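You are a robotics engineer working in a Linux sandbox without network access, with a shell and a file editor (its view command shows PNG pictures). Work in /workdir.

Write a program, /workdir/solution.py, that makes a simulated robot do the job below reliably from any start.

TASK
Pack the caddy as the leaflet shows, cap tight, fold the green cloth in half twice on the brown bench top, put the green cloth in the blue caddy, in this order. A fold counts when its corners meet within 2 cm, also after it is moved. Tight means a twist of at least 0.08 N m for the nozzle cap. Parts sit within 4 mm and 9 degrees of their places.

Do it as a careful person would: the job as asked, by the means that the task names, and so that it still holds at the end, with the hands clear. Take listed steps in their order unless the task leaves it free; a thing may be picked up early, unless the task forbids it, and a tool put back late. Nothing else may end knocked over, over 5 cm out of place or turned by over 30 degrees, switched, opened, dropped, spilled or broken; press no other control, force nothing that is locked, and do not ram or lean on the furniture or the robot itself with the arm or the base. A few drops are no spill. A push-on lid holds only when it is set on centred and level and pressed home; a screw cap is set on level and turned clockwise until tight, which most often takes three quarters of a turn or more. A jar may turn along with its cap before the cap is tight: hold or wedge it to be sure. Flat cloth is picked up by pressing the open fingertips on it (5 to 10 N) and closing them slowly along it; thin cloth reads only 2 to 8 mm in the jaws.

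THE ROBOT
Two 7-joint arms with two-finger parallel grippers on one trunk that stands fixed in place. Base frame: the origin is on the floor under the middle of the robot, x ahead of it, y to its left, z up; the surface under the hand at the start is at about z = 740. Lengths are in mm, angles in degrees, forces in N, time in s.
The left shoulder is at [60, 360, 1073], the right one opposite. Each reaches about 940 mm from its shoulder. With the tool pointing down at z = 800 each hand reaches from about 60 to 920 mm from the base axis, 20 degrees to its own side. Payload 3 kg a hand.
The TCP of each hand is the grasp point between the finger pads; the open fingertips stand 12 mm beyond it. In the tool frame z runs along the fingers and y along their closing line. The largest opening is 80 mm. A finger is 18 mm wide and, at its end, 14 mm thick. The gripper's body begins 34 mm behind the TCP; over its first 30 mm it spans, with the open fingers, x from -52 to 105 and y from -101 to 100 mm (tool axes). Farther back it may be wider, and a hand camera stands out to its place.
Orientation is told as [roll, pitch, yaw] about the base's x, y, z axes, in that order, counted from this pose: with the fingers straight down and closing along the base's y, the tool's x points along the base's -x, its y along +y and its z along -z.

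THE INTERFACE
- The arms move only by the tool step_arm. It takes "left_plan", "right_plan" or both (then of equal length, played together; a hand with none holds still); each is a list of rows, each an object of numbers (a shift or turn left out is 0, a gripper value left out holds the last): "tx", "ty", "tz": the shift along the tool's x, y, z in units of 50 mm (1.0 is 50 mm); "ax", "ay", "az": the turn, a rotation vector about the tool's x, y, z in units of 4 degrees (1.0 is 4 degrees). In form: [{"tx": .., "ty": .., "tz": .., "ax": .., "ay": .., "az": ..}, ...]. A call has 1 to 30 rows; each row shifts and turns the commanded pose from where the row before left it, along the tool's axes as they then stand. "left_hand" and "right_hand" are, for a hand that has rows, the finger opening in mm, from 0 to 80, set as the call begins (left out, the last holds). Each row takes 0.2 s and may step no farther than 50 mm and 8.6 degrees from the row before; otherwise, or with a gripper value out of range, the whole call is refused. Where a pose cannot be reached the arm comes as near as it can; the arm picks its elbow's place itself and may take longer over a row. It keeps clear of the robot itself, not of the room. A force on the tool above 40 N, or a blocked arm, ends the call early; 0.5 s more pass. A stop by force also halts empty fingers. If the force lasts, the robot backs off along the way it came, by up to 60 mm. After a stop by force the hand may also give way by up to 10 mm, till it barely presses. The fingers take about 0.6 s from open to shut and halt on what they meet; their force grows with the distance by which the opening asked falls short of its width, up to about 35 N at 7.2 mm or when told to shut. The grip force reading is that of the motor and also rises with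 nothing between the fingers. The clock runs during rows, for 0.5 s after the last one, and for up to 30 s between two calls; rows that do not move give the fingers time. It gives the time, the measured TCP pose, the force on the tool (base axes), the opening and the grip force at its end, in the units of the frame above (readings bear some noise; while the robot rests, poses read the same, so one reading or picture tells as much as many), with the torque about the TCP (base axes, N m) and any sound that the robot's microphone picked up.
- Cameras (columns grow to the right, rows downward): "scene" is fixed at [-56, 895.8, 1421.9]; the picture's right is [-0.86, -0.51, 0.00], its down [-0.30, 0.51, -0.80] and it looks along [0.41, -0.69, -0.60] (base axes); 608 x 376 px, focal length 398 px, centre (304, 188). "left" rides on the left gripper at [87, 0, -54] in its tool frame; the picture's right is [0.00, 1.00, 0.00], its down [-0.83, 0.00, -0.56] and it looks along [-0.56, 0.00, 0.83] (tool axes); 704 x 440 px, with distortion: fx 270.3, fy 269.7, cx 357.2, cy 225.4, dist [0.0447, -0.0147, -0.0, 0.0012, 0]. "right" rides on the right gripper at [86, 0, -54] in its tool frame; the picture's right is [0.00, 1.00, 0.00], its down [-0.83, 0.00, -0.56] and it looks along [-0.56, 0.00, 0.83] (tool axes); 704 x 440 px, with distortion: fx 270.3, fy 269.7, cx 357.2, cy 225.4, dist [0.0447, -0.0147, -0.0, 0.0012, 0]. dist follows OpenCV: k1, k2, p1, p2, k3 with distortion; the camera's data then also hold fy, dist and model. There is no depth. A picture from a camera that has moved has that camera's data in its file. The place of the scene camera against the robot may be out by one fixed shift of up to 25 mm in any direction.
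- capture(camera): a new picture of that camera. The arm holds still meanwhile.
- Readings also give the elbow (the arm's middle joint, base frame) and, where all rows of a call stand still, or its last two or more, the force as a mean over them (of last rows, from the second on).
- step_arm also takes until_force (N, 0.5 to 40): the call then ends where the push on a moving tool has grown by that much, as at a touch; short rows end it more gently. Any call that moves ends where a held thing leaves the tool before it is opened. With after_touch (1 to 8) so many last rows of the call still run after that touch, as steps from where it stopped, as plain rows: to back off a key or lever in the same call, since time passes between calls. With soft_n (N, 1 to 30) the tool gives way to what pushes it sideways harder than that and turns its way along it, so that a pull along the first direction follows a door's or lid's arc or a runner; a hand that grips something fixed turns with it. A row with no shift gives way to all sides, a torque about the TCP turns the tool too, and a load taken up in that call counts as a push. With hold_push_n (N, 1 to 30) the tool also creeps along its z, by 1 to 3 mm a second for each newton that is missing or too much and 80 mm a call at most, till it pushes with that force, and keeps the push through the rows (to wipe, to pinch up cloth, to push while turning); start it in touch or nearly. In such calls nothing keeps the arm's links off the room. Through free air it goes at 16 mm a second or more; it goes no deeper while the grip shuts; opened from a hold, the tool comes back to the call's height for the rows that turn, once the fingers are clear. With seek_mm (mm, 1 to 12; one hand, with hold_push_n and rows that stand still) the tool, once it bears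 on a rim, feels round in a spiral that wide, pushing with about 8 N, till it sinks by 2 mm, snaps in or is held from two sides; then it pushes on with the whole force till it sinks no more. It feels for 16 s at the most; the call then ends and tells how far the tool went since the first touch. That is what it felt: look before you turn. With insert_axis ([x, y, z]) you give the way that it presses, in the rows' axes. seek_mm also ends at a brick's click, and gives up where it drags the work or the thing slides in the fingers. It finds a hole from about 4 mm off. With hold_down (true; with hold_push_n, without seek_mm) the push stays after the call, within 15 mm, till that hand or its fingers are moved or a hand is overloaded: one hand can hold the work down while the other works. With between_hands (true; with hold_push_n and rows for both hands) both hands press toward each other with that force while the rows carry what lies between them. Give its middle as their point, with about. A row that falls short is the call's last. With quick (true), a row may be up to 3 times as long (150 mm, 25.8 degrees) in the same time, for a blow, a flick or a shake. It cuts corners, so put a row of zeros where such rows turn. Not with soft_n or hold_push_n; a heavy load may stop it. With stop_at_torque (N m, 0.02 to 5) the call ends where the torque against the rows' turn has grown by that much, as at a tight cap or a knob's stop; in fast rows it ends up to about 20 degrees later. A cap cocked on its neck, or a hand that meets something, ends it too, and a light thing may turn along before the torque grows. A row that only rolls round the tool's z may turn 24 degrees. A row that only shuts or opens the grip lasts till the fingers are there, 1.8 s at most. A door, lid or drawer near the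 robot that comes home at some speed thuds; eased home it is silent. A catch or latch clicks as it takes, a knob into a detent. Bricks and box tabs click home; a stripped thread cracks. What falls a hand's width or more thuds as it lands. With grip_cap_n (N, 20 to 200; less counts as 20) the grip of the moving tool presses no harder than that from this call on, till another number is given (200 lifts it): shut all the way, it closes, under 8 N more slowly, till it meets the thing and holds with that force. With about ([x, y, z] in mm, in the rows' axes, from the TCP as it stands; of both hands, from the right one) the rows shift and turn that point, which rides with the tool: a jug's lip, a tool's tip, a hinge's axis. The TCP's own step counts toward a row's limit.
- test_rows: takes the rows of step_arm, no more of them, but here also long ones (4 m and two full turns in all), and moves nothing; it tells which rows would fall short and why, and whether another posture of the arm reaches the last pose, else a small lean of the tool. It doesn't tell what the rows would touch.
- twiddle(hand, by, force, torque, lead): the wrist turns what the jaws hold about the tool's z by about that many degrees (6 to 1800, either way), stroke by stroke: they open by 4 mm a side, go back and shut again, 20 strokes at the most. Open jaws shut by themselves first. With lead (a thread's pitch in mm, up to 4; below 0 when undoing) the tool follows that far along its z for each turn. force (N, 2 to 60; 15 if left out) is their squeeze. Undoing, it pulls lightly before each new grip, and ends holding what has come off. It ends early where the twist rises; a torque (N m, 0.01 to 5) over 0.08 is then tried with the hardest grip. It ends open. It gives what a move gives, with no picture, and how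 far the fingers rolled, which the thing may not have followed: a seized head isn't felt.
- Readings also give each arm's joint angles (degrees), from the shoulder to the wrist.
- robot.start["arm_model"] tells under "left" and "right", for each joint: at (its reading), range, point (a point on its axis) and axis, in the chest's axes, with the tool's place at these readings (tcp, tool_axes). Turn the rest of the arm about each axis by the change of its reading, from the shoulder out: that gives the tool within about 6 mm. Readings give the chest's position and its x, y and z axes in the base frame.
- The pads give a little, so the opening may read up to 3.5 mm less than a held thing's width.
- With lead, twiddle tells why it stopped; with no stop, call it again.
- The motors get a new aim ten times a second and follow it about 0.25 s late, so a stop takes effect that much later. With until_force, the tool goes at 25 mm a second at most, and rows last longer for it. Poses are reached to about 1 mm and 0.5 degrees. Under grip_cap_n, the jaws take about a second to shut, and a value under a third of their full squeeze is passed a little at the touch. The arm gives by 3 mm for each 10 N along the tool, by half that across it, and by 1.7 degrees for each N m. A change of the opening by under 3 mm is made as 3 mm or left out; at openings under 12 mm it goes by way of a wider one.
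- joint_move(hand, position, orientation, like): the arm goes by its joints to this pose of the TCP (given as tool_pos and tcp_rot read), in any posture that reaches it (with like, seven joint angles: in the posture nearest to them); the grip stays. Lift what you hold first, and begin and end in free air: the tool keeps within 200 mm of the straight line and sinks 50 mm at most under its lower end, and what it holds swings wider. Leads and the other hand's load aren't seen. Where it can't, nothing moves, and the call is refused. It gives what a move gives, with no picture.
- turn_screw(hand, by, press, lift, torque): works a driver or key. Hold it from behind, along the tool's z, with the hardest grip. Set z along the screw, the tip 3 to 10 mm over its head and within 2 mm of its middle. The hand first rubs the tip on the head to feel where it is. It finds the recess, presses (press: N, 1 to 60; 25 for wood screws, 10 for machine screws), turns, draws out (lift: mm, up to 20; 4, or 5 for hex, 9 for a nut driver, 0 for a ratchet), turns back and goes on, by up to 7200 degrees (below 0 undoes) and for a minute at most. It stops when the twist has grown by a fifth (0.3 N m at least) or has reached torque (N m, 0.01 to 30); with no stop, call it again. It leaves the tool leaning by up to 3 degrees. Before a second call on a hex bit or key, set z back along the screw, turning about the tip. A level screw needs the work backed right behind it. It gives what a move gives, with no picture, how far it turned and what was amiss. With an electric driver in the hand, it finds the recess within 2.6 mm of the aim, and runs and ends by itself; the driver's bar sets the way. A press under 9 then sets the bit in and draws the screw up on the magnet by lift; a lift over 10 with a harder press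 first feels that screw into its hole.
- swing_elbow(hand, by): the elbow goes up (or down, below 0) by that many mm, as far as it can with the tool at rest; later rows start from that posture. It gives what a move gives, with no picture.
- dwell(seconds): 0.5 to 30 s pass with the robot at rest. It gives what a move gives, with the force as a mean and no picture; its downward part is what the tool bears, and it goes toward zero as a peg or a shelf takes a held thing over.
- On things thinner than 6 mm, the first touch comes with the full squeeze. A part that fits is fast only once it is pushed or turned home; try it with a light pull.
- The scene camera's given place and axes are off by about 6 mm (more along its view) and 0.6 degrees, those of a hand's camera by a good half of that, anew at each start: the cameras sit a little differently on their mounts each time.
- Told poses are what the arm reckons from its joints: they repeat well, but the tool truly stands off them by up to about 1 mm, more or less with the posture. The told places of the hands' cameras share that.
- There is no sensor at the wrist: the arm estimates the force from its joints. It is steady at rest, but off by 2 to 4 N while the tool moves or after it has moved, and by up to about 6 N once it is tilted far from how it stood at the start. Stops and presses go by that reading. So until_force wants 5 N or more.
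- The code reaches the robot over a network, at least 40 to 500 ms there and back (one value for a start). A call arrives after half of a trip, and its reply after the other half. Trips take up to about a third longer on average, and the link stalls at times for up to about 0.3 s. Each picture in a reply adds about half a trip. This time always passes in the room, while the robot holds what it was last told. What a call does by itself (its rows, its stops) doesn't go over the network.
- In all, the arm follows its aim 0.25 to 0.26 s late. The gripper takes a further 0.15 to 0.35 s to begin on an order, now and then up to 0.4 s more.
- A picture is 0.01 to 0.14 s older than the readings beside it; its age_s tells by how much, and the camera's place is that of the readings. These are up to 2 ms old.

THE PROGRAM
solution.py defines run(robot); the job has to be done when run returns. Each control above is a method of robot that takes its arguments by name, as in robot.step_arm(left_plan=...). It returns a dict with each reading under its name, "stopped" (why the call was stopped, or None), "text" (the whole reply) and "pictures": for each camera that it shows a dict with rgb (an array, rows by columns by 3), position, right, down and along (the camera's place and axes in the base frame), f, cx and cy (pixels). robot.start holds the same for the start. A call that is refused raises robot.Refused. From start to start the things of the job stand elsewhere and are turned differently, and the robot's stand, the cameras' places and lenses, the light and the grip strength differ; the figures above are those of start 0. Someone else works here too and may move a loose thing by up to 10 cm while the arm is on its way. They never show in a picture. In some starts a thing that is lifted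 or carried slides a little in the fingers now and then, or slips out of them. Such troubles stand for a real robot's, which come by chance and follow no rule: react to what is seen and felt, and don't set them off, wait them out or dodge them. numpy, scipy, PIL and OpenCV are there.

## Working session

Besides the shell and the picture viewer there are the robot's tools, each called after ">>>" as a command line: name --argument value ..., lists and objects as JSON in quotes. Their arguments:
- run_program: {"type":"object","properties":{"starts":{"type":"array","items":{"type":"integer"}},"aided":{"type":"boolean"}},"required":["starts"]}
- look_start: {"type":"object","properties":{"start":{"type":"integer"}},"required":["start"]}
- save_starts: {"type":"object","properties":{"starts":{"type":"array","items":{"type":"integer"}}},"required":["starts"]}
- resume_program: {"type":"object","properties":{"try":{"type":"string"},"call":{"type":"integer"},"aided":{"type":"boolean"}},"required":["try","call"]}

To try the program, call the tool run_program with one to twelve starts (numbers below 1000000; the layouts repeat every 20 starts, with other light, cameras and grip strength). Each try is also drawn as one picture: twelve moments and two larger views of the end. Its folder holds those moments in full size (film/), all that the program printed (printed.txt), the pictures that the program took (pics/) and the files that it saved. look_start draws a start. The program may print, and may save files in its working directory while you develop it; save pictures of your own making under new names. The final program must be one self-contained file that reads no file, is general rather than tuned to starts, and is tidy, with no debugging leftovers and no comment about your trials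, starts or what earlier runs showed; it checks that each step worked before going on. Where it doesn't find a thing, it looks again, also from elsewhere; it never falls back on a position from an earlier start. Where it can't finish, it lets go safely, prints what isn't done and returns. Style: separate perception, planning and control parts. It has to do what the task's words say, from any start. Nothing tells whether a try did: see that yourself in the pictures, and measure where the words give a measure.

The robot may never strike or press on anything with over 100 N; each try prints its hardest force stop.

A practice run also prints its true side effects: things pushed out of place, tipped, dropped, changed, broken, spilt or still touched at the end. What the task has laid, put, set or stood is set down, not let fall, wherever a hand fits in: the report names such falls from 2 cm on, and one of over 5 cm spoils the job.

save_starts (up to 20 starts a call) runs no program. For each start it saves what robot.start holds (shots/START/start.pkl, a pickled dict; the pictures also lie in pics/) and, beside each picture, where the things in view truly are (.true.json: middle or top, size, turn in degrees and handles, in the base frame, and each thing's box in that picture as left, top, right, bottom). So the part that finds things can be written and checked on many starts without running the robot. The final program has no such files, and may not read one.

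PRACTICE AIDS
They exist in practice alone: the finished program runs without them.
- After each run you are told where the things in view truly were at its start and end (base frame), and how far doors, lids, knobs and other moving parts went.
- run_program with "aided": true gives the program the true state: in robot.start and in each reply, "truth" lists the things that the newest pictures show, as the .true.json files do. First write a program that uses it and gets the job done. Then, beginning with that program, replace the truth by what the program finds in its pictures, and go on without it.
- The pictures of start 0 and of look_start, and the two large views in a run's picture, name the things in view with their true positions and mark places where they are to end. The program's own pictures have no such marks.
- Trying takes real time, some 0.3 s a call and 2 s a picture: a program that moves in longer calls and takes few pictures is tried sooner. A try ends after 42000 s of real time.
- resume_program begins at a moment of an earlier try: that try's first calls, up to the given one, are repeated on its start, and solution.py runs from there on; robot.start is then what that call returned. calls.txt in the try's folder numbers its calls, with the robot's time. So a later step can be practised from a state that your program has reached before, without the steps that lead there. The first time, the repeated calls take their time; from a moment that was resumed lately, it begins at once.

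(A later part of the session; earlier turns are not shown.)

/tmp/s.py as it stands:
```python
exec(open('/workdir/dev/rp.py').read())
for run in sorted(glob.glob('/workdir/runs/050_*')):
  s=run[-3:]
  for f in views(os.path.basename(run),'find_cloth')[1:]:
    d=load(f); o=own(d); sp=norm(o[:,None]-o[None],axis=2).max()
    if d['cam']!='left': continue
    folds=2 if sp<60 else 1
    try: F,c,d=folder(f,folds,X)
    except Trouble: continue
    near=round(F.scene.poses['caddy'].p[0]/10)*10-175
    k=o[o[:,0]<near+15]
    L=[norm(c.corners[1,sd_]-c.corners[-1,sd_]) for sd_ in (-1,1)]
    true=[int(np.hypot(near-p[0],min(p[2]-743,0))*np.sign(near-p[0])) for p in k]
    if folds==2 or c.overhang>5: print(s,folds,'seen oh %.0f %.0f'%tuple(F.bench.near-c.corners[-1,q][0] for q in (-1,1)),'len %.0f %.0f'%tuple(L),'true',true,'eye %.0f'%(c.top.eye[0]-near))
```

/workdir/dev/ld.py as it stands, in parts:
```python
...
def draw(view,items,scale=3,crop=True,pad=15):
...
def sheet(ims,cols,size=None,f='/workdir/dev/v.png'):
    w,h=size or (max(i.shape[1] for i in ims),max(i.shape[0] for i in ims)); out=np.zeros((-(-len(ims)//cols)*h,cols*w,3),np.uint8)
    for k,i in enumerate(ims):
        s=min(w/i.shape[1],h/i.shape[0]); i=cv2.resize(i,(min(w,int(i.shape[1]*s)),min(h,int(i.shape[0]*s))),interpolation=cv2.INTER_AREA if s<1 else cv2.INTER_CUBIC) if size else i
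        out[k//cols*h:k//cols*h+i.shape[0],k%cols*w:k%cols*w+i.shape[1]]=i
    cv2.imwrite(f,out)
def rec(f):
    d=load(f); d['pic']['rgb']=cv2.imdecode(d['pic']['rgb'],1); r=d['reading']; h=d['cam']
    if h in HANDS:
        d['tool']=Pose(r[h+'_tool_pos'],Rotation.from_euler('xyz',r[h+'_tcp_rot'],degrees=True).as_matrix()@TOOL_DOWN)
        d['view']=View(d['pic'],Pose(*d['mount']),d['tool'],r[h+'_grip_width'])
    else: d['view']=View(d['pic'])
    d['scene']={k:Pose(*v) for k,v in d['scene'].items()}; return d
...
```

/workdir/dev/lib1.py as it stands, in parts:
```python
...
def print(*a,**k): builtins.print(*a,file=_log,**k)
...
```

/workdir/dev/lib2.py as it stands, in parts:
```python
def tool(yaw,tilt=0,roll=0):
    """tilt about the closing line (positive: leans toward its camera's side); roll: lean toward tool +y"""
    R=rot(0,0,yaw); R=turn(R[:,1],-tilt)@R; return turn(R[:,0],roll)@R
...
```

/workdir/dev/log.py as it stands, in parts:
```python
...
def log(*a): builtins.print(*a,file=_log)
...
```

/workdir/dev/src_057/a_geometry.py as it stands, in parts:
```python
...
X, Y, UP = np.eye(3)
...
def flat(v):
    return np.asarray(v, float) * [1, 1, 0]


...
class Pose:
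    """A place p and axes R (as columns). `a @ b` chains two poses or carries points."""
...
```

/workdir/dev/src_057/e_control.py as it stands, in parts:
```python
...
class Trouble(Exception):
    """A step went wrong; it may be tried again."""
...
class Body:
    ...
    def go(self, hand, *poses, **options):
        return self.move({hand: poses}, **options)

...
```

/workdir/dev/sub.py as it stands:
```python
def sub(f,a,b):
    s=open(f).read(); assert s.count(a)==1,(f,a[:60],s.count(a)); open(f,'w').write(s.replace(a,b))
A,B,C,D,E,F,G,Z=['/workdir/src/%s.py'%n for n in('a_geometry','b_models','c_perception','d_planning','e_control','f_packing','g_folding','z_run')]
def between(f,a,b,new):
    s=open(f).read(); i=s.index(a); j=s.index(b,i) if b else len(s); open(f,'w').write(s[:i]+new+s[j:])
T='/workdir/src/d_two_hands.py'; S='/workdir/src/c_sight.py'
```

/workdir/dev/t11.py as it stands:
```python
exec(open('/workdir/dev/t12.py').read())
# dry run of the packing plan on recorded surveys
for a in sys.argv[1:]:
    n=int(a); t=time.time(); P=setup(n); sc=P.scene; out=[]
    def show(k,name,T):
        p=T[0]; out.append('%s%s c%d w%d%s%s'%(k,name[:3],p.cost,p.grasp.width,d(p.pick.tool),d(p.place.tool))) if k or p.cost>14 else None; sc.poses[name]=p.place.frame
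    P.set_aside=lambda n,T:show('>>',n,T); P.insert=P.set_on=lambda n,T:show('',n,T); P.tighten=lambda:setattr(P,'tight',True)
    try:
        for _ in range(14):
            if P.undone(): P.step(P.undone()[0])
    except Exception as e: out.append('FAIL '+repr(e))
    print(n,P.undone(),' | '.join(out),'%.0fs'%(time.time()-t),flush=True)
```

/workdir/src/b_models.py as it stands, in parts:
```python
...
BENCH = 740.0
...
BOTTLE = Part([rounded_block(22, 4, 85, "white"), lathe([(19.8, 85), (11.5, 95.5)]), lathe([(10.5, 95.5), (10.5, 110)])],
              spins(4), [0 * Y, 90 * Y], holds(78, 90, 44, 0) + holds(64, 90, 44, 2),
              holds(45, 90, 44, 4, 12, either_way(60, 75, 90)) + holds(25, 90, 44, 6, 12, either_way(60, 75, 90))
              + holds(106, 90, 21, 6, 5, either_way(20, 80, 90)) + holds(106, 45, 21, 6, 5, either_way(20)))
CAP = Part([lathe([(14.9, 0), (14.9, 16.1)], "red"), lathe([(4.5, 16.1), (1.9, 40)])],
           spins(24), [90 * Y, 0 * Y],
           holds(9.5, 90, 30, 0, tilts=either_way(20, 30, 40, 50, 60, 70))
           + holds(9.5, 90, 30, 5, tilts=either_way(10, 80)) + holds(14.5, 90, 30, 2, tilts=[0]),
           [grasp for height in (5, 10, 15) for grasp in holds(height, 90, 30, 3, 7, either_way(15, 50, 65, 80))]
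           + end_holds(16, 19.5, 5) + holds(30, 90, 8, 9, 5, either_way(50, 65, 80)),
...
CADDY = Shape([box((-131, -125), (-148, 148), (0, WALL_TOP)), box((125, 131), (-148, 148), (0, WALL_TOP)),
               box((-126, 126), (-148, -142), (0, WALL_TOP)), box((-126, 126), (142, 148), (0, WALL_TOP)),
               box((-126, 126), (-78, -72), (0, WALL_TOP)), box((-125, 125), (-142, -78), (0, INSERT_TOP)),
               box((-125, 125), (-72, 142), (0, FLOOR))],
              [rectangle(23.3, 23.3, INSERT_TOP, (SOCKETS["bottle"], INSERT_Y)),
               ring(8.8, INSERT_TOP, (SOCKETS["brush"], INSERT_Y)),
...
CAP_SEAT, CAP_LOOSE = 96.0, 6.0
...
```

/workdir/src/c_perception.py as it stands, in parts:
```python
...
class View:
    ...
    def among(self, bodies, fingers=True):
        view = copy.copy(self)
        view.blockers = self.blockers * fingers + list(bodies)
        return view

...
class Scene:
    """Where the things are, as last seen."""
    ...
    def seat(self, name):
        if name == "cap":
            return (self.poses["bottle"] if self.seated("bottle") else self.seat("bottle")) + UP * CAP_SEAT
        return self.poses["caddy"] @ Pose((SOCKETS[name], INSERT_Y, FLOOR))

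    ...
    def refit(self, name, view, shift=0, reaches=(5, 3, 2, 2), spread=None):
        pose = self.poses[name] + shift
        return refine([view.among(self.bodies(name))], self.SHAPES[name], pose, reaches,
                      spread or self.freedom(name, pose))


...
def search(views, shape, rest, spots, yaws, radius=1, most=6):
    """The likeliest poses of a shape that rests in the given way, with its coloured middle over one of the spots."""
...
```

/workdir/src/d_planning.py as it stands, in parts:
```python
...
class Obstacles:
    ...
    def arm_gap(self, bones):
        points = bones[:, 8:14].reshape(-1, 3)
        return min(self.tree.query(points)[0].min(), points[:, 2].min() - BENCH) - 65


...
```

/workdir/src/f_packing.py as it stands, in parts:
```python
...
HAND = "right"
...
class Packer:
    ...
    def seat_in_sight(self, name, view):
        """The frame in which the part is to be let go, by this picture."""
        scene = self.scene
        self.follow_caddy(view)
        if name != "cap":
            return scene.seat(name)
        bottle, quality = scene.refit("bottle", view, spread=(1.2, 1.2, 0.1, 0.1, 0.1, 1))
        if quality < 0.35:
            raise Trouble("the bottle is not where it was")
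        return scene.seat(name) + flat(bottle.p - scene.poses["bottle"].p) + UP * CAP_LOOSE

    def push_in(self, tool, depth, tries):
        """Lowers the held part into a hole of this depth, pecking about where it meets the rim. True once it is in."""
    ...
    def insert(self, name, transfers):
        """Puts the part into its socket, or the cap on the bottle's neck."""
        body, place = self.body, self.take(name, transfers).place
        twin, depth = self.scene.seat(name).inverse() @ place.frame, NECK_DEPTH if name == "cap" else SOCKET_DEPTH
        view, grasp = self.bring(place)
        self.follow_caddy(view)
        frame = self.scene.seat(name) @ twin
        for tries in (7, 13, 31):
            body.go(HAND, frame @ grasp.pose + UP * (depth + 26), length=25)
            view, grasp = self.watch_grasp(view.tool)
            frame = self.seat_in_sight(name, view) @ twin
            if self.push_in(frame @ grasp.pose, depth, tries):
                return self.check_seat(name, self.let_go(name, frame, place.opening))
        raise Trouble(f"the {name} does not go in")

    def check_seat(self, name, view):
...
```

```bash
cd /workdir; grep -n -B14 -A3 "not where" runs/061_start820/log.txt | cut -c1-230
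```

```text
124-      T cap [417.0, -23.0, 761.0] yaw -180.0 tilt 90
125-   #60 step_ t128(400) take  r [416.3, -16.7, 790.2] [-0.2, -9.7, 90.6] F[-0.7, 1.0, -0.2] w28.2 q[25, 24, 17, 141, 4, 10, -54] 
126-      T cap [416.0, -23.0, 790.0] yaw -180.0 tilt 90
127-   #61 step_ t130(406) take  r [416.0, -16.2, 920.0] [-0.3, -9.7, 90.6] F[-0.4, 1.5, 1.2] w28.2 q[19, 3, 24, 142, 12, 28, -58] 
128-      T cap [416.0, -23.0, 920.0] yaw -180.0 tilt 90
129-   #62 step_ t134(419) bring  r [512.2, -170.5, 957.3] [-0.1, 80.2, 105.1] F[-1.9, -0.7, -1.6] w28.2 q[33, 26, 13, 117, -63, 103, -30] 
130-      T cap [513.0, -171.0, 964.0] yaw 149.0 tilt 0
131-   #63 pic v016 step>insert>bring>watch_grasp>look
132-refine_grasp d [0. 0. 0.] err [-0.8  0.5  3.8] true [513.0, -171.0, 964.0] yaw 149.0 tilt 0 [0.2s]
133-   #64 step_ t136(426) insert  r [512.9, -170.7, 886.5] [-0.1, 80.1, 105.1] F[-1.0, -1.4, -0.4] w28.2 q[34, 35, 12, 114, -64, 101, -24] 
134-      T cap [513.0, -171.0, 894.0] yaw 149.0 tilt 0
135-   #65 pic v017 step>insert>watch_grasp>look
136-refine_grasp d [0. 0. 0.] err [-0.1  0.3  3. ] true [513.0, -171.0, 894.0] yaw 149.0 tilt 0 [0.2s]
137-refit bottle [ 513.9 -170.3  746.2]/[0.4 0.1] q0.16 err [ 2.  -0.4  0.2] true [512.0, -170.0, 801.0] yaw -90.0 tilt 0 [0.0s]
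138:== RECOVER the bottle is not where it was
139-   #66 step_ t138(432) withdraw  r [512.9, -170.9, 948.3] [0.3, 80.1, 105.4] F[-1.4, -1.8, -1.5] w28.2 q[34, 27, 13, 117, -63, 103, -30] 
140-      T cap [513.0, -171.0, 955.0] yaw 149.0 tilt 0
141-   #67 step_ t140(441) bring  r [419.8, -16.0, 930.0] [0.0, -9.7, 89.8] F[-0.5, 0.6, 1.6] w28.2 q[19, 2, 24, 142, 12, 30, -58] 
--
194-      T cap [415.0, -23.0, 760.0] yaw -180.0 tilt 90
195-   #95 step_ t191(573) take  r [415.4, -15.7, 790.4] [0.0, -10.3, 90.1] F[-1.3, 0.7, 0.7] w28.2 q[16, 25, 24, 141, -11, 9, -43] 
196-      T cap [415.0, -24.0, 790.0] yaw -180.0 tilt 90
197-   #96 step_ t192(581) take  r [415.5, -15.2, 920.1] [0.0, -10.3, 90.1] F[-0.2, 0.5, 0.7] w28.2 q[0, 4, 43, 143, 11, 28, -56] 
198-      T cap [415.0, -23.0, 920.0] yaw -180.0 tilt 90
199-   #97 step_ t196(597) bring  r [511.7, -171.0, 958.2] [0.2, 80.1, 105.3] F[-1.4, -1.9, -0.7] w28.2 q[20, 28, 28, 116, -67, 109, -28] 
200-      T cap [512.0, -171.0, 966.0] yaw 150.0 tilt 1
201-   #98 pic v027 step>insert>bring>watch_grasp>look
202-refine_grasp d [0. 0. 0.] err [-0.3  0.   2.7] true [512.0, -171.0, 966.0] yaw 150.0 tilt 1 [0.2s]
203-   #99 step_ t198(607) insert  r [512.6, -171.1, 886.0] [0.2, 80.1, 105.3] F[-1.0, -0.9, -1.5] w28.2 q[22, 38, 25, 114, -68, 107, -22] 
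204-      T cap [513.0, -171.0, 894.0] yaw 150.0 tilt 0
205-   #100 pic v028 step>insert>watch_grasp>look
206-refine_grasp d [0. 0. 0.] err [-0.4 -0.1  2.5] true [513.0, -171.0, 894.0] yaw 150.0 tilt 0 [0.2s]
207-refit bottle [ 511.3 -169.6  745.6]/[0.2 0. ] q0.23 err [-0.7  0.4 -0.4] true [512.0, -170.0, 801.0] yaw -90.0 tilt 0 [0.0s]
208:== RECOVER the bottle is not where it was
209-   #101 step_ t200(613) withdraw  r [512.2, -171.7, 948.3] [0.5, 80.1, 105.6] F[-0.2, -2.2, -1.3] w28.2 q[21, 29, 27, 116, -67, 108, -27] 
210-      T cap [512.0, -172.0, 956.0] yaw 150.0 tilt 0
211-   #102 step_ t203(622) bring  r [415.6, -14.4, 930.4] [-0.1, -10.0, 90.6] F[-0.2, 0.2, 0.5] w28.2 q[1, 2, 42, 142, 12, 30, -57] 
```

```bash
cd /workdir; export OMP_NUM_THREADS=1; cat > /tmp/c.py <<'EOF'
exec(open('/workdir/dev/ld.py').read())
ims=[]
for k in (16,17,28):
    d=rec('runs/061_start820/v%03d.pkl'%k); v=d['view']; sc=d['scene']
    ims.append(v.rgb[...,::-1].astype(np.uint8))
    ims.append(draw(v.among([(CADDY,sc['caddy'])]),[(BOTTLE.shape,sc['bottle'])],scale=3,pad=30))
sheet(ims,2,(704,440))
EOF
python3 /tmp/c.py; grep -n "refit bottle" runs/061*/log.txt | cut -c1-200; sed -n '/pen c/,$p' /dev/null; grep -n "pencil" runs/061_start820/log.txt | cut -c1-200 | head -70
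```

```text
runs/061_start820/log.txt:28:refit bottle [ 740.9 -324.4  739.3]/[-78.3   0.1] q0.63 err [-0.1 -1.3 -0.7] true [741.0, -323.0, 795.0] yaw -169.0 tilt 0 [0.0s]
runs/061_start820/log.txt:29:refit bottle [ 740.9 -324.4  739.3]/[-78.3   0.1] q0.63 err [-0.1 -1.3 -0.7] true [741.0, -323.0, 795.0] yaw -169.0 tilt 0 [0.0s]
runs/061_start820/log.txt:33:refit bottle [ 740.5 -323.9  739.2]/[-78.6   0.1] q0.63 err [-0.5 -0.9 -0.8] true [741.0, -323.0, 795.0] yaw -169.0 tilt 0 [0.0s]
runs/061_start820/log.txt:34:refit bottle [ 740.5 -323.9  739.2]/[-78.6   0.1] q0.63 err [-0.5 -0.9 -0.8] true [741.0, -323.0, 795.0] yaw -169.0 tilt 0 [0.0s]
runs/061_start820/log.txt:67:refit bottle [ 513.2 -170.9  745.6]/[0.3 0.5] q0.66 err [ 0.7 -0.7 -0.4] true [512.0, -170.0, 801.0] yaw -90.0 tilt 0 [0.0s]
runs/061_start820/log.txt:137:refit bottle [ 513.9 -170.3  746.2]/[0.4 0.1] q0.16 err [ 2.  -0.4  0.2] true [512.0, -170.0, 801.0] yaw -90.0 tilt 0 [0.0s]
runs/061_start820/log.txt:207:refit bottle [ 511.3 -169.6  745.6]/[0.2 0. ] q0.23 err [-0.7  0.4 -0.4] true [512.0, -170.0, 801.0] yaw -90.0 tilt 0 [0.0s]
runs/061_start820/log.txt:278:refit bottle [ 511.2 -171.   745.6]/[0.3 0. ] q0.43 err [-0.8 -1.1 -0.4] true [512.0, -170.0, 801.0] yaw -90.0 tilt 0 [0.0s]
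runs/061_start825/log.txt:28:refit bottle [ 685.8 -365.3  738.3]/[-76.9   0. ] q0.70 err [-0.3 -0.3 -1.7] true [686.0, -365.0, 795.0] yaw -167.0 tilt 0 [0.0s]
runs/061_start825/log.txt:29:refit bottle [ 685.8 -365.3  738.3]/[-76.9   0. ] q0.70 err [-0.3 -0.3 -1.7] true [686.0, -365.0, 795.0] yaw -167.0 tilt 0 [0.0s]
runs/061_start825/log.txt:33:refit bottle [ 685.9 -365.5  738.2]/[-77.    0.1] q0.70 err [-0.1 -0.5 -1.8] true [686.0, -365.0, 795.0] yaw -167.0 tilt 0 [0.0s]
runs/061_start825/log.txt:34:refit bottle [ 685.9 -365.5  738.2]/[-77.    0.1] q0.70 err [-0.1 -0.5 -1.8] true [686.0, -365.0, 795.0] yaw -167.0 tilt 0 [0.0s]
runs/061_start825/log.txt:108:refit bottle [435.7 -53.6 744.6]/[-0.  0.] q0.70 err [-0.3  0.4 -1.4] true [436.0, -54.0, 801.0] yaw -180.0 tilt 0 [0.0s]
runs/061_start825/log.txt:109:refit bottle [435.7 -53.6 744.6]/[-0.  0.] q0.70 err [-0.3  0.4 -1.4] true [436.0, -54.0, 801.0] yaw -180.0 tilt 0 [0.0s]
runs/061_start825/log.txt:113:refit bottle [435.8 -53.8 744.4]/[0.1 0. ] q0.69 err [-0.3  0.2 -1.6] true [436.0, -54.0, 801.0] yaw -180.0 tilt 0 [0.0s]
runs/061_start825/log.txt:114:refit bottle [435.8 -53.8 744.4]/[0.1 0. ] q0.69 err [-0.3  0.2 -1.6] true [436.0, -54.0, 801.0] yaw -180.0 tilt 0 [0.0s]
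runs/061_start825/log.txt:147:refit bottle [ 613.1 -270.1  744. ]/[-0.4  0. ] q0.70 err [ 0.1 -0.1 -2. ] true [613.0, -270.0, 801.0] yaw 180.0 tilt 0 [0.0s]
runs/061_start825/log.txt:177:refit bottle [ 611.9 -269.1  744.7]/[-0.2  0.2] q0.53 err [-1.1  0.7 -1.3] true [613.0, -270.0, 801.0] yaw 180.0 tilt 0 [0.0s]
runs/061_start826/log.txt:28:refit bottle [ 671.  -265.1  739.8]/[62.2  0. ] q0.67 err [ 0.   1.  -0.2] true [671.0, -266.0, 795.0] yaw 62.0 tilt 0 [0.0s]
runs/061_start826/log.txt:29:refit bottle [ 671.  -265.1  739.8]/[62.2  0. ] q0.68 err [ 0.   1.  -0.2] true [671.0, -266.0, 795.0] yaw 62.0 tilt 0 [0.0s]
runs/061_start826/log.txt:33:refit bottle [ 670.7 -265.5  739.8]/[62.  0.] q0.59 err [-0.4  0.6 -0.2] true [671.0, -266.0, 795.0] yaw 62.0 tilt 0 [0.0s]
runs/061_start826/log.txt:34:refit bottle [ 670.7 -265.5  739.8]/[62.  0.] q0.59 err [-0.4  0.6 -0.2] true [671.0, -266.0, 795.0] yaw 62.0 tilt 0 [0.0s]
runs/061_start826/log.txt:67:refit bottle [ 612.5 -168.2  745.9]/[90.1  0.4] q0.62 err [-0.8  1.  -0.1] true [613.0, -169.0, 801.0] yaw 90.0 tilt 0 [0.0s]
runs/061_start826/log.txt:99:refit bottle [ 612.1 -167.5  745.7]/[90.2  0. ] q0.59 err [-0.9  1.5 -0.3] true [613.0, -169.0, 801.0] yaw 90.0 tilt 0 [0.0s]
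runs/061_start829/log.txt:106:refit bottle [ 748.1 -346.4  739.8]/[64.4  0. ] q0.70 err [ 0.   0.7 -0.2] true [748.0, -347.0, 795.0] yaw 155.0 tilt 0 [0.0s]
runs/061_start829/log.txt:107:refit bottle [ 748.1 -346.4  739.8]/[64.4  0. ] q0.69 err [ 0.   0.7 -0.2] true [748.0, -347.0, 795.0] yaw 155.0 tilt 0 [0.0s]
runs/061_start829/log.txt:111:refit bottle [ 747.7 -346.5  739.8]/[64.7  0.1] q0.65 err [-0.3  0.5 -0.2] true [748.0, -347.0, 795.0] yaw 155.0 tilt 0 [0.0s]
runs/061_start829/log.txt:112:refit bottle [ 747.7 -346.5  739.8]/[64.7  0.1] q0.65 err [-0.3  0.5 -0.2] true [748.0, -347.0, 795.0] yaw 155.0 tilt 0 [0.0s]
runs/061_start829/log.txt:143:refit bottle [ 613.  -320.8  745.8]/[89.9  0.4] q0.63 err [-0.2 -0.1 -0.2] true [613.0, -321.0, 801.0] yaw 180.0 tilt 0 [0.0s]
runs/061_start829/log.txt:213:refit bottle [ 612.5 -321.   745.5]/[90.1  0.1] q0.45 err [-0.6 -0.  -0.5] true [613.0, -321.0, 801.0] yaw 180.0 tilt 0 [0.0s]
runs/061_start834/log.txt:28:refit bottle [ 820.8 -321.7  738.6]/[108.8   0. ] q0.73 err [-0.2  0.3 -1.4] true [821.0, -322.0, 795.0] yaw -71.0 tilt 0 [0.0s]
runs/061_start834/log.txt:29:refit bottle [ 820.8 -321.7  738.6]/[108.8   0. ] q0.73 err [-0.2  0.3 -1.4] true [821.0, -322.0, 795.0] yaw -71.0 tilt 0 [0.0s]
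runs/061_start834/log.txt:33:refit bottle [ 820.7 -321.6  738.5]/[108.7   0. ] q0.76 err [-0.3  0.4 -1.5] true [821.0, -322.0, 795.0] yaw -71.0 tilt 0 [0.0s]
runs/061_start834/log.txt:34:refit bottle [ 820.7 -321.6  738.5]/[108.7   0. ] q0.76 err [-0.3  0.4 -1.5] true [821.0, -322.0, 795.0] yaw -71.0 tilt 0 [0.0s]
runs/061_start834/log.txt:67:refit bottle [ 712.9 -269.6  744.6]/[89.5  0.4] q0.74 err [ 0.   0.7 -1.4] true [713.0, -270.0, 801.0] yaw -90.0 tilt 0 [0.0s]
runs/061_start834/log.txt:97:refit bottle [ 712.7 -270.2  744.9]/[90.  0.] q0.46 err [-0.3 -0.1 -1.1] true [713.0, -270.0, 801.0] yaw -90.0 tilt 0 [0.0s]
runs/061_start839/log.txt:28:refit bottle [ 734.  -358.8  739.5]/[150.4   0. ] q0.69 err [-1.1 -0.8 -0.5] true [735.0, -358.0, 795.0] yaw -120.0 tilt 0 [0.0s]
runs/061_start839/log.txt:29:refit bottle [ 734.  -358.8  739.5]/[150.4   0. ] q0.69 err [-1.1 -0.8 -0.5] true [735.0, -358.0, 795.0] yaw -120.0 tilt 0 [0.0s]
runs/061_start839/log.txt:33:refit bottle [ 734.1 -358.8  739.4]/[150.6   0. ] q0.69 err [-0.9 -0.8 -0.6] true [735.0, -358.0, 795.0] yaw -120.0 tilt 0 [0.0s]
runs/061_start839/log.txt:34:refit bottle [ 734.1 -358.8  739.4]/[150.6   0. ] q0.69 err [-1.  -0.8 -0.6] true [735.0, -358.0, 795.0] yaw -120.0 tilt 0 [0.0s]
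runs/061_start839/log.txt:67:refit bottle [ 613.4 -270.7  745.5]/[90.1  0.4] q0.68 err [-0.   0.3 -0.5] true [613.0, -271.0, 801.0] yaw -180.0 tilt 0 [0.0s]
runs/061_start839/log.txt:137:refit bottle [ 612.1 -270.6  745.6]/[90.  0.] q0.62 err [-0.9  0.4 -0.4] true [613.0, -271.0, 801.0] yaw -180.0 tilt 0 [0.0s]
19:enter pencil [ 407.  -271.4  745.2]/[0.3 0.1] q0.58 err [ 0.1 -1.4 -0.1] true [407.0, -270.0, 806.0] yaw -90.0 tilt 0 [0.0s]
175:enter pencil [ 407.1 -270.7  745.2]/[0.3 0.1] q0.58 err [ 0.2 -0.7 -0.1] true [407.0, -270.0, 806.0] yaw -90.0 tilt 0 [0.0s]
245:enter pencil [ 407.  -271.3  745.1]/[0.3 0.1] q0.64 err [ 0.1 -1.2 -0.2] true [407.0, -270.0, 806.0] yaw -90.0 tilt 0 [0.0s]
362:== TAKE pencil
365:      T pencil [407.0, -270.0, 806.0] yaw -90.0 tilt 0
367:refit pencil [ 406.7 -270.1  745.1]/[0.3 0.1] q0.60 err [-0.3 -0.  -0.2] true [407.0, -270.0, 806.0] yaw -90.0 tilt 0 [0.0s]
368:refit pencil [ 407.7 -270.1  745.1]/[0.3 0.1] q0.57 err [ 0.8 -0.1 -0.2] true [407.0, -270.0, 806.0] yaw -90.0 tilt 0 [0.0s]
370:      T pencil [407.0, -270.0, 806.0] yaw -90.0 tilt 0
372:refit pencil [ 406.8 -270.2  745.1]/[0.3 0.1] q0.63 err [-0.1 -0.2 -0.2] true [407.0, -270.0, 806.0] yaw -90.0 tilt 0 [0.0s]
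373:refit pencil [ 407.8 -270.2  745.1]/[0.3 0.1] q0.64 err [ 0.9 -0.2 -0.2] true [407.0, -270.0, 806.0] yaw -90.0 tilt 0 [0.0s]
375:      T pencil [407.0, -270.0, 806.0] yaw -90.0 tilt 0
377:      T pencil [407.0, -270.0, 806.0] yaw -90.0 tilt 0
379:      T pencil [406.0, -270.0, 836.0] yaw -89.0 tilt 0
381:      T pencil [407.0, -271.0, 966.0] yaw -89.0 tilt 0
383:      T pencil [411.0, -170.0, 975.0] yaw -89.0 tilt 0
388:      T pencil [413.0, -171.0, 856.0] yaw -90.0 tilt 0
393:      T pencil [411.0, -171.0, 835.0] yaw -89.0 tilt 0
395:      T pencil [412.0, -171.0, 831.0] yaw -89.0 tilt 1
397:      T pencil [412.0, -171.0, 837.0] yaw -90.0 tilt 0
399:      T pencil [410.0, -171.0, 835.0] yaw -90.0 tilt 1
401:      T pencil [411.0, -171.0, 831.0] yaw -90.0 tilt 1
403:      T pencil [410.0, -171.0, 837.0] yaw -89.0 tilt 1
405:      T pencil [413.0, -170.0, 836.0] yaw -90.0 tilt 0
407:      T pencil [413.0, -170.0, 831.0] yaw -90.0 tilt 0
409:      T pencil [413.0, -170.0, 837.0] yaw -90.0 tilt 0
411:      T pencil [412.0, -172.0, 835.0] yaw -90.0 tilt 1
413:      T pencil [411.0, -172.0, 831.0] yaw -90.0 tilt 1
415:      T pencil [411.0, -172.0, 837.0] yaw -89.0 tilt 1
417:      T pencil [411.0, -169.0, 835.0] yaw -90.0 tilt 1
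419:      T pencil [411.0, -169.0, 831.0] yaw -90.0 tilt 1
421:      T pencil [411.0, -169.0, 837.0] yaw -90.0 tilt 1
423:      T pencil [412.0, -173.0, 836.0] yaw -90.0 tilt 0
425:      T pencil [413.0, -172.0, 831.0] yaw -89.0 tilt 0
427:      T pencil [413.0, -172.0, 837.0] yaw -89.0 tilt 0
429:      T pencil [413.0, -169.0, 835.0] yaw -90.0 tilt 1
431:      T pencil [412.0, -169.0, 831.0] yaw -90.0 tilt 1
433:      T pencil [412.0, -169.0, 837.0] yaw -90.0 tilt 1
435:      T pencil [411.0, -171.0, 856.0] yaw -90.0 tilt 1
440:      T pencil [412.0, -171.0, 835.0] yaw -90.0 tilt 0
442:      T pencil [412.0, -171.0, 831.0] yaw -90.0 tilt 0
444:      T pencil [412.0, -171.0, 837.0] yaw -90.0 tilt 1
446:      T pencil [410.0, -171.0, 835.0] yaw -89.0 tilt 1
448:      T pencil [411.0, -171.0, 831.0] yaw -90.0 tilt 1
450:      T pencil [411.0, -171.0, 837.0] yaw -90.0 tilt 1
452:      T pencil [413.0, -170.0, 835.0] yaw -90.0 tilt 1
454:      T pencil [413.0, -170.0, 831.0] yaw -90.0 tilt 1
456:      T pencil [413.0, -170.0, 837.0] yaw -90.0 tilt 1
458:      T pencil [411.0, -172.0, 836.0] yaw -90.0 tilt 1
460:      T pencil [410.0, -172.0, 831.0] yaw -90.0 tilt 1
462:      T pencil [411.0, -172.0, 837.0] yaw -90.0 tilt 1
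464:      T pencil [411.0, -169.0, 836.0] yaw -90.0 tilt 1
466:      T pencil [410.0, -169.0, 831.0] yaw -89.0 tilt 1
468:      T pencil [410.0, -169.0, 837.0] yaw -89.0 tilt 1
470:      T pencil [413.0, -172.0, 836.0] yaw -90.0 tilt 1
472:      T pencil [412.0, -172.0, 831.0] yaw -90.0 tilt 1
474:      T pencil [413.0, -172.0, 837.0] yaw -90.0 tilt 1
476:      T pencil [412.0, -169.0, 836.0] yaw -90.0 tilt 1
478:      T pencil [412.0, -169.0, 831.0] yaw -90.0 tilt 1
480:      T pencil [412.0, -169.0, 838.0] yaw -89.0 tilt 1
482:      T pencil [409.0, -172.0, 835.0] yaw -90.0 tilt 1
484:      T pencil [409.0, -172.0, 831.0] yaw -90.0 tilt 1
486:      T pencil [409.0, -172.0, 837.0] yaw -90.0 tilt 1
488:      T pencil [409.0, -169.0, 835.0] yaw -90.0 tilt 1
490:      T pencil [410.0, -169.0, 831.0] yaw -90.0 tilt 1
492:      T pencil [410.0, -169.0, 837.0] yaw -90.0 tilt 1
494:      T pencil [414.0, -172.0, 836.0] yaw -90.0 tilt 1
496:      T pencil [414.0, -172.0, 831.0] yaw -90.0 tilt 1
498:      T pencil [414.0, -172.0, 837.0] yaw -90.0 tilt 1
500:      T pencil [413.0, -168.0, 836.0] yaw -89.0 tilt 1
502:      T pencil [414.0, -170.0, 821.0] yaw -90.0 tilt 1
```

View /workdir/dev/v.png

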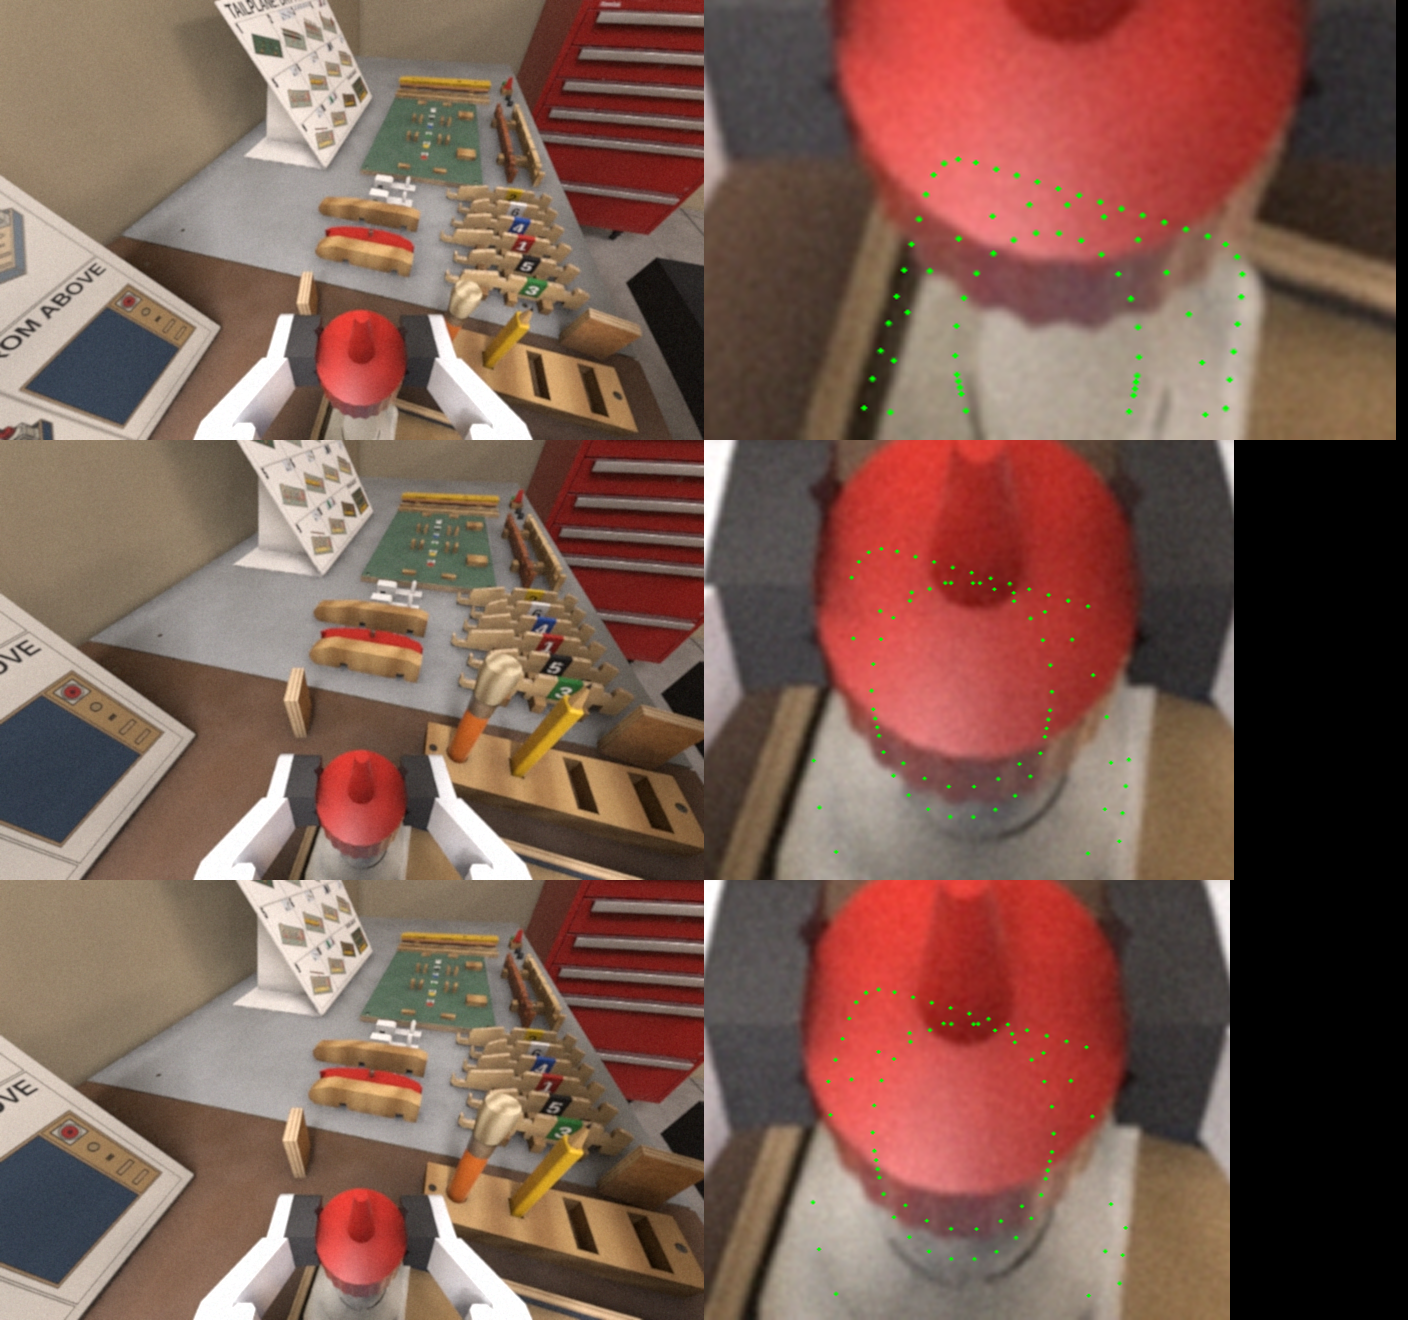

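```bash
cd /workdir; export OMP_NUM_THREADS=1; cat > /tmp/c.py <<'EOF'
exec(open('/workdir/dev/ld.py').read())
import re
for run in sorted(glob.glob('runs/061*')+glob.glob('runs/058*')):
    L=open(run+'/log.txt').read().split('\n')
    for i,l in enumerate(L):
        if l.startswith('refit bottle') and 'refine_grasp' in L[i-1] and 'pic v' in L[i-2] and 'T cap' in L[i-3]:
            k=int(re.search(r'pic v(\d+)',L[i-2]).group(1))
            d=rec(run+'/v%03d.pkl'%k); v=d['view']; sc=Scene(); sc.poses=d['scene']
            tc=np.array(eval(re.search(r'T cap (\[.*?\])',L[i-3]).group(1)))
            tb=np.array(eval(re.search(r'true (\[.*?\])',l).group(1)))
            v=v.among([(CAP.shape,Pose(tc-UP*20))])
            out=[]
            for reaches in ((5,3,2,2),(10,6,3,2,2)):
              for spread in ((1.2,1.2,.1,.1,.1,1),(1.5,1.5,1.5,.3,.3,1)):
                T,q=sc.refit('bottle',v,reaches=reaches,spread=spread); out.append('%s q%.2f'%((T.p-tb)[:2].round(1),q))
            print(run[5:],k,'tilt %.0f'%np.degrees(np.arccos(-v.tool.R[2,2])),(sc.poses['bottle'].p-tb)[:2].round(1),' | '.join(out))
EOF
python3 /tmp/c.py
```

```text
061_start820 17 tilt 80 [1.6 0.4] [ 1.9 -0.2] q0.15 | [ 2.1 -0.5] q0.20 | [-0.6 -0.7] q0.31 | [-0.6 -0.7] q0.34
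061_start820 28 tilt 80 [-0.3 -0.2] [-0.7  1.4] q0.38 | [-0.7  1.3] q0.38 | [-0.5 -0.6] q0.22 | [-0.6 -0.2] q0.13
061_start820 39 tilt 80 [-0.3 -0.4] [-0.8 -0.4] q0.32 | [-0.8 -0.4] q0.32 | [-0.8 -0.4] q0.32 | [-0.8  0.6] q0.30
061_start825 21 tilt 80 [0.1 0.4] [-1.1  0.1] q0.35 | [-1.   0.8] q0.51 | [-1.   1.7] q0.57 | [-0.9  1.6] q0.57
061_start829 25 tilt 80 [0.3 0.3] [-0.5 -0. ] q0.49 | [-0.5  0.1] q0.50 | [-0.5 -0. ] q0.49 | [-0.5  0.1] q0.50
061_start834 13 tilt 80 [0.1 0.8] [-0.3 -0.2] q0.47 | [-0.2 -0.1] q0.48 | [-0.3 -0.2] q0.47 | [-0.2 -0.1] q0.48
061_start839 17 tilt 70 [0.6 0.4] [-0.9  0.4] q0.62 | [-0.8  0.4] q0.62 | [-0.9  0.4] q0.62 | [-0.8  0.4] q0.62
```

```bash
cd /workdir; for r in runs/061_start820 runs/061_start825 runs/061_start829 runs/061_start834; do echo $r; awk '/refit bottle/{b=NR} /push_in/{if(p&&NR-b<40)print} /TAKE cap/{p=1} /TAKE brush/{p=0} /T cap/{if(p&&NR-b<30&&last)print} {last=($0~/push_in/)}' $r/log.txt | cut -c1-210; done
```

```text
runs/061_start820
   #137 step_ t267(806) push_in  r [511.6, -171.4, 869.5] [0.6, 80.2, 105.8] F[-1.7, -2.0, -1.6] w28.2 q[51, 37, -6, 114, -57, 93, -27] 
      T cap [512.0, -171.0, 878.0] yaw 150.0 tilt 0
   #138 step_ t269(816) push_in {'until_force': 6} r [511.7, -170.9, 859.5] [0.6, 80.2, 105.7] F[-0.6, -0.6, 0.5] w28.2 q[50, 38, -6, 114, -57, 92, -26] ["stopped in row 10 (right hand): the force on the tool c
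      T cap [512.0, -171.0, 868.0] yaw 150.0 tilt 0
runs/061_start825
   #65 step_ t162(489) push_in  r [613.6, -269.5, 851.9] [0.4, 40.1, 0.2] F[1.4, 0.7, -0.9] w44.1 q[8, 43, -1, 86, 6, 90, 5] 
   #66 step_ t165(496) push_in {'until_force': 6} r [613.4, -269.9, 837.8] [0.4, 40.1, -0.3] F[1.5, 0.0, -0.8] w44.1 q[8, 44, -1, 86, 6, 89, 5] 
   #67 step_ t167(500) push_in {'until_force': 8} r [613.1, -270.0, 822.8] [0.4, 40.1, -0.3] F[1.0, 0.3, -0.5] w44.1 q[8, 46, -1, 86, 6, 88, 5] 
   #86 step_ t202(604) push_in  r [612.4, -269.0, 868.4] [-1.0, 79.9, 103.6] F[2.1, -1.2, -0.8] w28.1 q[38, 40, -10, 110, -68, 84, -31] 
      T cap [613.0, -268.0, 878.0] yaw 91.0 tilt 0
   #87 step_ t204(609) push_in {'until_force': 6} r [612.6, -268.9, 865.8] [-0.5, 79.9, 104.4] F[1.6, -1.9, 0.4] w28.1 q[38, 40, -10, 110, -68, 84, -31] ["stopped in row 5 (right hand): the force on the tool ch
      T cap [613.0, -268.0, 876.0] yaw 91.0 tilt 0
   #88 step_ t205(612) push_in  r [612.5, -268.9, 871.4] [-0.6, 79.8, 104.3] F[2.0, -1.8, -1.9] w28.1 q[38, 39, -10, 111, -68, 84, -31] 
      T cap [613.0, -268.0, 881.0] yaw 91.0 tilt 0
   #89 step_ t206(615) push_in  r [612.4, -270.5, 868.9] [-0.5, 79.8, 104.3] F[1.8, -2.0, -1.7] w28.1 q[38, 39, -10, 111, -68, 84, -31] 
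      T cap [613.0, -270.0, 879.0] yaw 91.0 tilt 0
   #90 step_ t209(623) push_in {'until_force': 6} r [612.4, -270.3, 857.9] [-0.2, 79.9, 104.7] F[2.0, -3.0, -0.5] w28.1 q[38, 41, -10, 110, -68, 84, -30] ["stopped in row 10 (right hand): the force on the tool 
      T cap [613.0, -270.0, 868.0] yaw 91.0 tilt 0
runs/061_start829
   #104 step_ t222(682) push_in  r [612.8, -320.9, 869.8] [0.1, 80.0, 120.1] F[-0.8, 2.2, 0.1] w28.1 q[15, 31, 9, 125, -95, 82, -25] 
      T cap [613.0, -321.0, 880.0] yaw 105.0 tilt 0
   #105 step_ t224(692) push_in {'until_force': 6} r [612.5, -320.5, 857.7] [0.4, 80.0, 120.4] F[-2.2, 1.6, 5.4] w28.1 q[15, 33, 9, 124, -95, 82, -24] 
      T cap [612.0, -321.0, 868.0] yaw 105.0 tilt 0
runs/061_start834
   #47 step_ t102(347) push_in  r [712.4, -270.2, 869.1] [1.6, 80.0, 121.5] F[-1.8, 0.1, 1.0] w28.9 q[18, 44, 7, 102, -92, 82, -35] 
      T cap [713.0, -270.0, 880.0] yaw 120.0 tilt 1
   #48 step_ t105(357) push_in {'until_force': 6} r [712.3, -270.3, 856.8] [1.4, 79.9, 121.3] F[-2.0, 0.0, 2.9] w28.9 q[19, 45, 7, 101, -92, 82, -35] 
      T cap [712.0, -270.0, 868.0] yaw 120.0 tilt 0
```

```bash
cd /workdir; export OMP_NUM_THREADS=1; cat > /tmp/e.py <<'EOF'
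exec(open('/workdir/dev/sub.py').read())
sub(F,'''        if quality < 0.35:
            raise Trouble("the bottle is not where it was")
        return scene.seat(name) + flat(bottle.p - scene.poses["bottle"].p) + UP * CAP_LOOSE
''','''        return scene.seat(name) + flat(bottle.p - scene.poses["bottle"].p) * (quality > 0.3) + UP * CAP_LOOSE
''')
sub(F,'''            if self.push_in(frame @ grasp.pose, depth, tries):
                return''','''            if self.push_in(frame @ grasp.pose, depth, tries):
                if name == "cap" and not body.go(HAND, body.aim[HAND] + UP * -8, length=1, until_force=6):
                    raise Trouble("the bottle is not under the cap")
                return''')
sub(D,'''points[:, 2].min() - BENCH) - 65''','''points[:, 2].min() - BENCH) - 74''')
EOF
python3 /tmp/e.py; (timeout 570 python3 dev/t11.py 201 202 203 204 205 206 207 208 > /tmp/d0.txt 2>&1 &); timeout 560 python3 dev/t11.py 209 210 211 212 213 214 215 216 219 > /tmp/d1.txt 2>&1; sleep 10; cat /tmp/d0.txt /tmp/d1.txt | cut -c1-220
```

```text
201 [] >>cap c27 w16(-159,-15)(120,0) | cap c14 w30(30,20)(104,-70) | bru c16 w16(-74,-50)(-135,-50) 37s
202 [] >>cap c26 w16(143,-30)(120,0) | cap c17 w30(-150,20)(150,-70) | bru c17 w16(-44,-50)(105,-50) | fir c15 w40(0,20)(0,20) 35s
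203 [] >>cap c21 w16(-20,0)(-30,0) | cap c16 w30(59,10)(120,-80) | bru c16 w16(-74,-50)(-134,-50) 35s
204 [] >>cap c20 w16(115,0)(120,0) | cap c14 w30(30,-20)(150,70) | bru c17 w16(-44,-50)(105,-50) | fir c19 w12(7,-50)(90,-50) 38s
205 [] >>bot c14 w44(-76,-40)(-90,-40) | >>cap c29 w8(158,10)(30,10) | cap c15 w30(30,20)(90,-70) | bru c16 w16(-74,-50)(-134,-50) | fir c27 w12(60,-50)(90,-50) 46s
206 [] cap c15 w30(45,20)(105,-70) | bru c16 w16(-29,-60)(150,-60) | >>sec c62 w40(111,-10)(-180,-10) | >>sec c25 w40(0,20)(-180,-70) 52s
207 [] >>cap c26 w16(-71,-15)(-59,0) | cap c19 w30(30,10)(120,-80) | bru c16 w16(-42,-50)(105,-50) | >>fir c15 w40(47,0)(30,0) | fir c14 w12(120,-60)(90,-60) | sec c21 w12(-76,-50)(90,-50) 52s
208 [] >>cap c20 w16(119,0)(120,0) | cap c15 w30(30,20)(90,-70) | bru c16 w16(-74,-50)(-134,-50) | >>fir c14 w40(0,-10)(-30,-10) 54s
209 [] >>cap c36 w16(-179,0)(-180,0) | cap c16 w30(90,10)(119,-80) | bru c16 w16(-74,-50)(-135,-50) | fir c17 w12(-138,-60)(-90,-60) | sec c15 w40(-67,-20)(0,-20) 34s
210 [] >>cap c25 w30(65,-10)(30,-10) | cap c17 w30(-150,20)(149,-70) | bru c16 w16(-74,-50)(-135,-50) | fir c16 w40(100,-20)(179,-20) 37s
211 [] >>cap c21 w16(42,0)(60,0) | cap c17 w30(-30,20)(89,-70) | bru c17 w16(-75,-50)(-135,-50) | fir c15 w40(99,-20)(179,-20) 34s
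212 [] cap c33 w30(-155,-10)(150,80) | bru c17 w16(-44,-50)(105,-50) | fir c27 w12(-89,-60)(90,-60) 37s
213 [] cap c33 w30(144,10)(119,-80) | bru c16 w16(-75,-50)(-135,-50) | fir c30 w40(30,-20)(179,-20) 48s
214 [] >>cap c29 w30(159,-10)(150,-10) | cap c14 w30(-30,20)(104,-70) | bru c17 w16(-75,-50)(-135,-50) 34s
215 [] >>cap c42 w16(-63,-30)(90,0) | cap c15 w30(0,20)(105,-70) | bru c16 w16(-74,-50)(-134,-50) 45s
216 [] cap c14 w30(115,-20)(149,70) | bru c17 w16(-44,-50)(104,-50) | fir c27 w12(6,-50)(89,-50) 24s
219 [] >>cap c30 w8(145,10)(150,10) | bru c16 w16(-74,-50)(-135,-50) | fir c27 w12(-23,-50)(-90,-50) | >>sec c4 w12(162,0)(120,0) 52s
```

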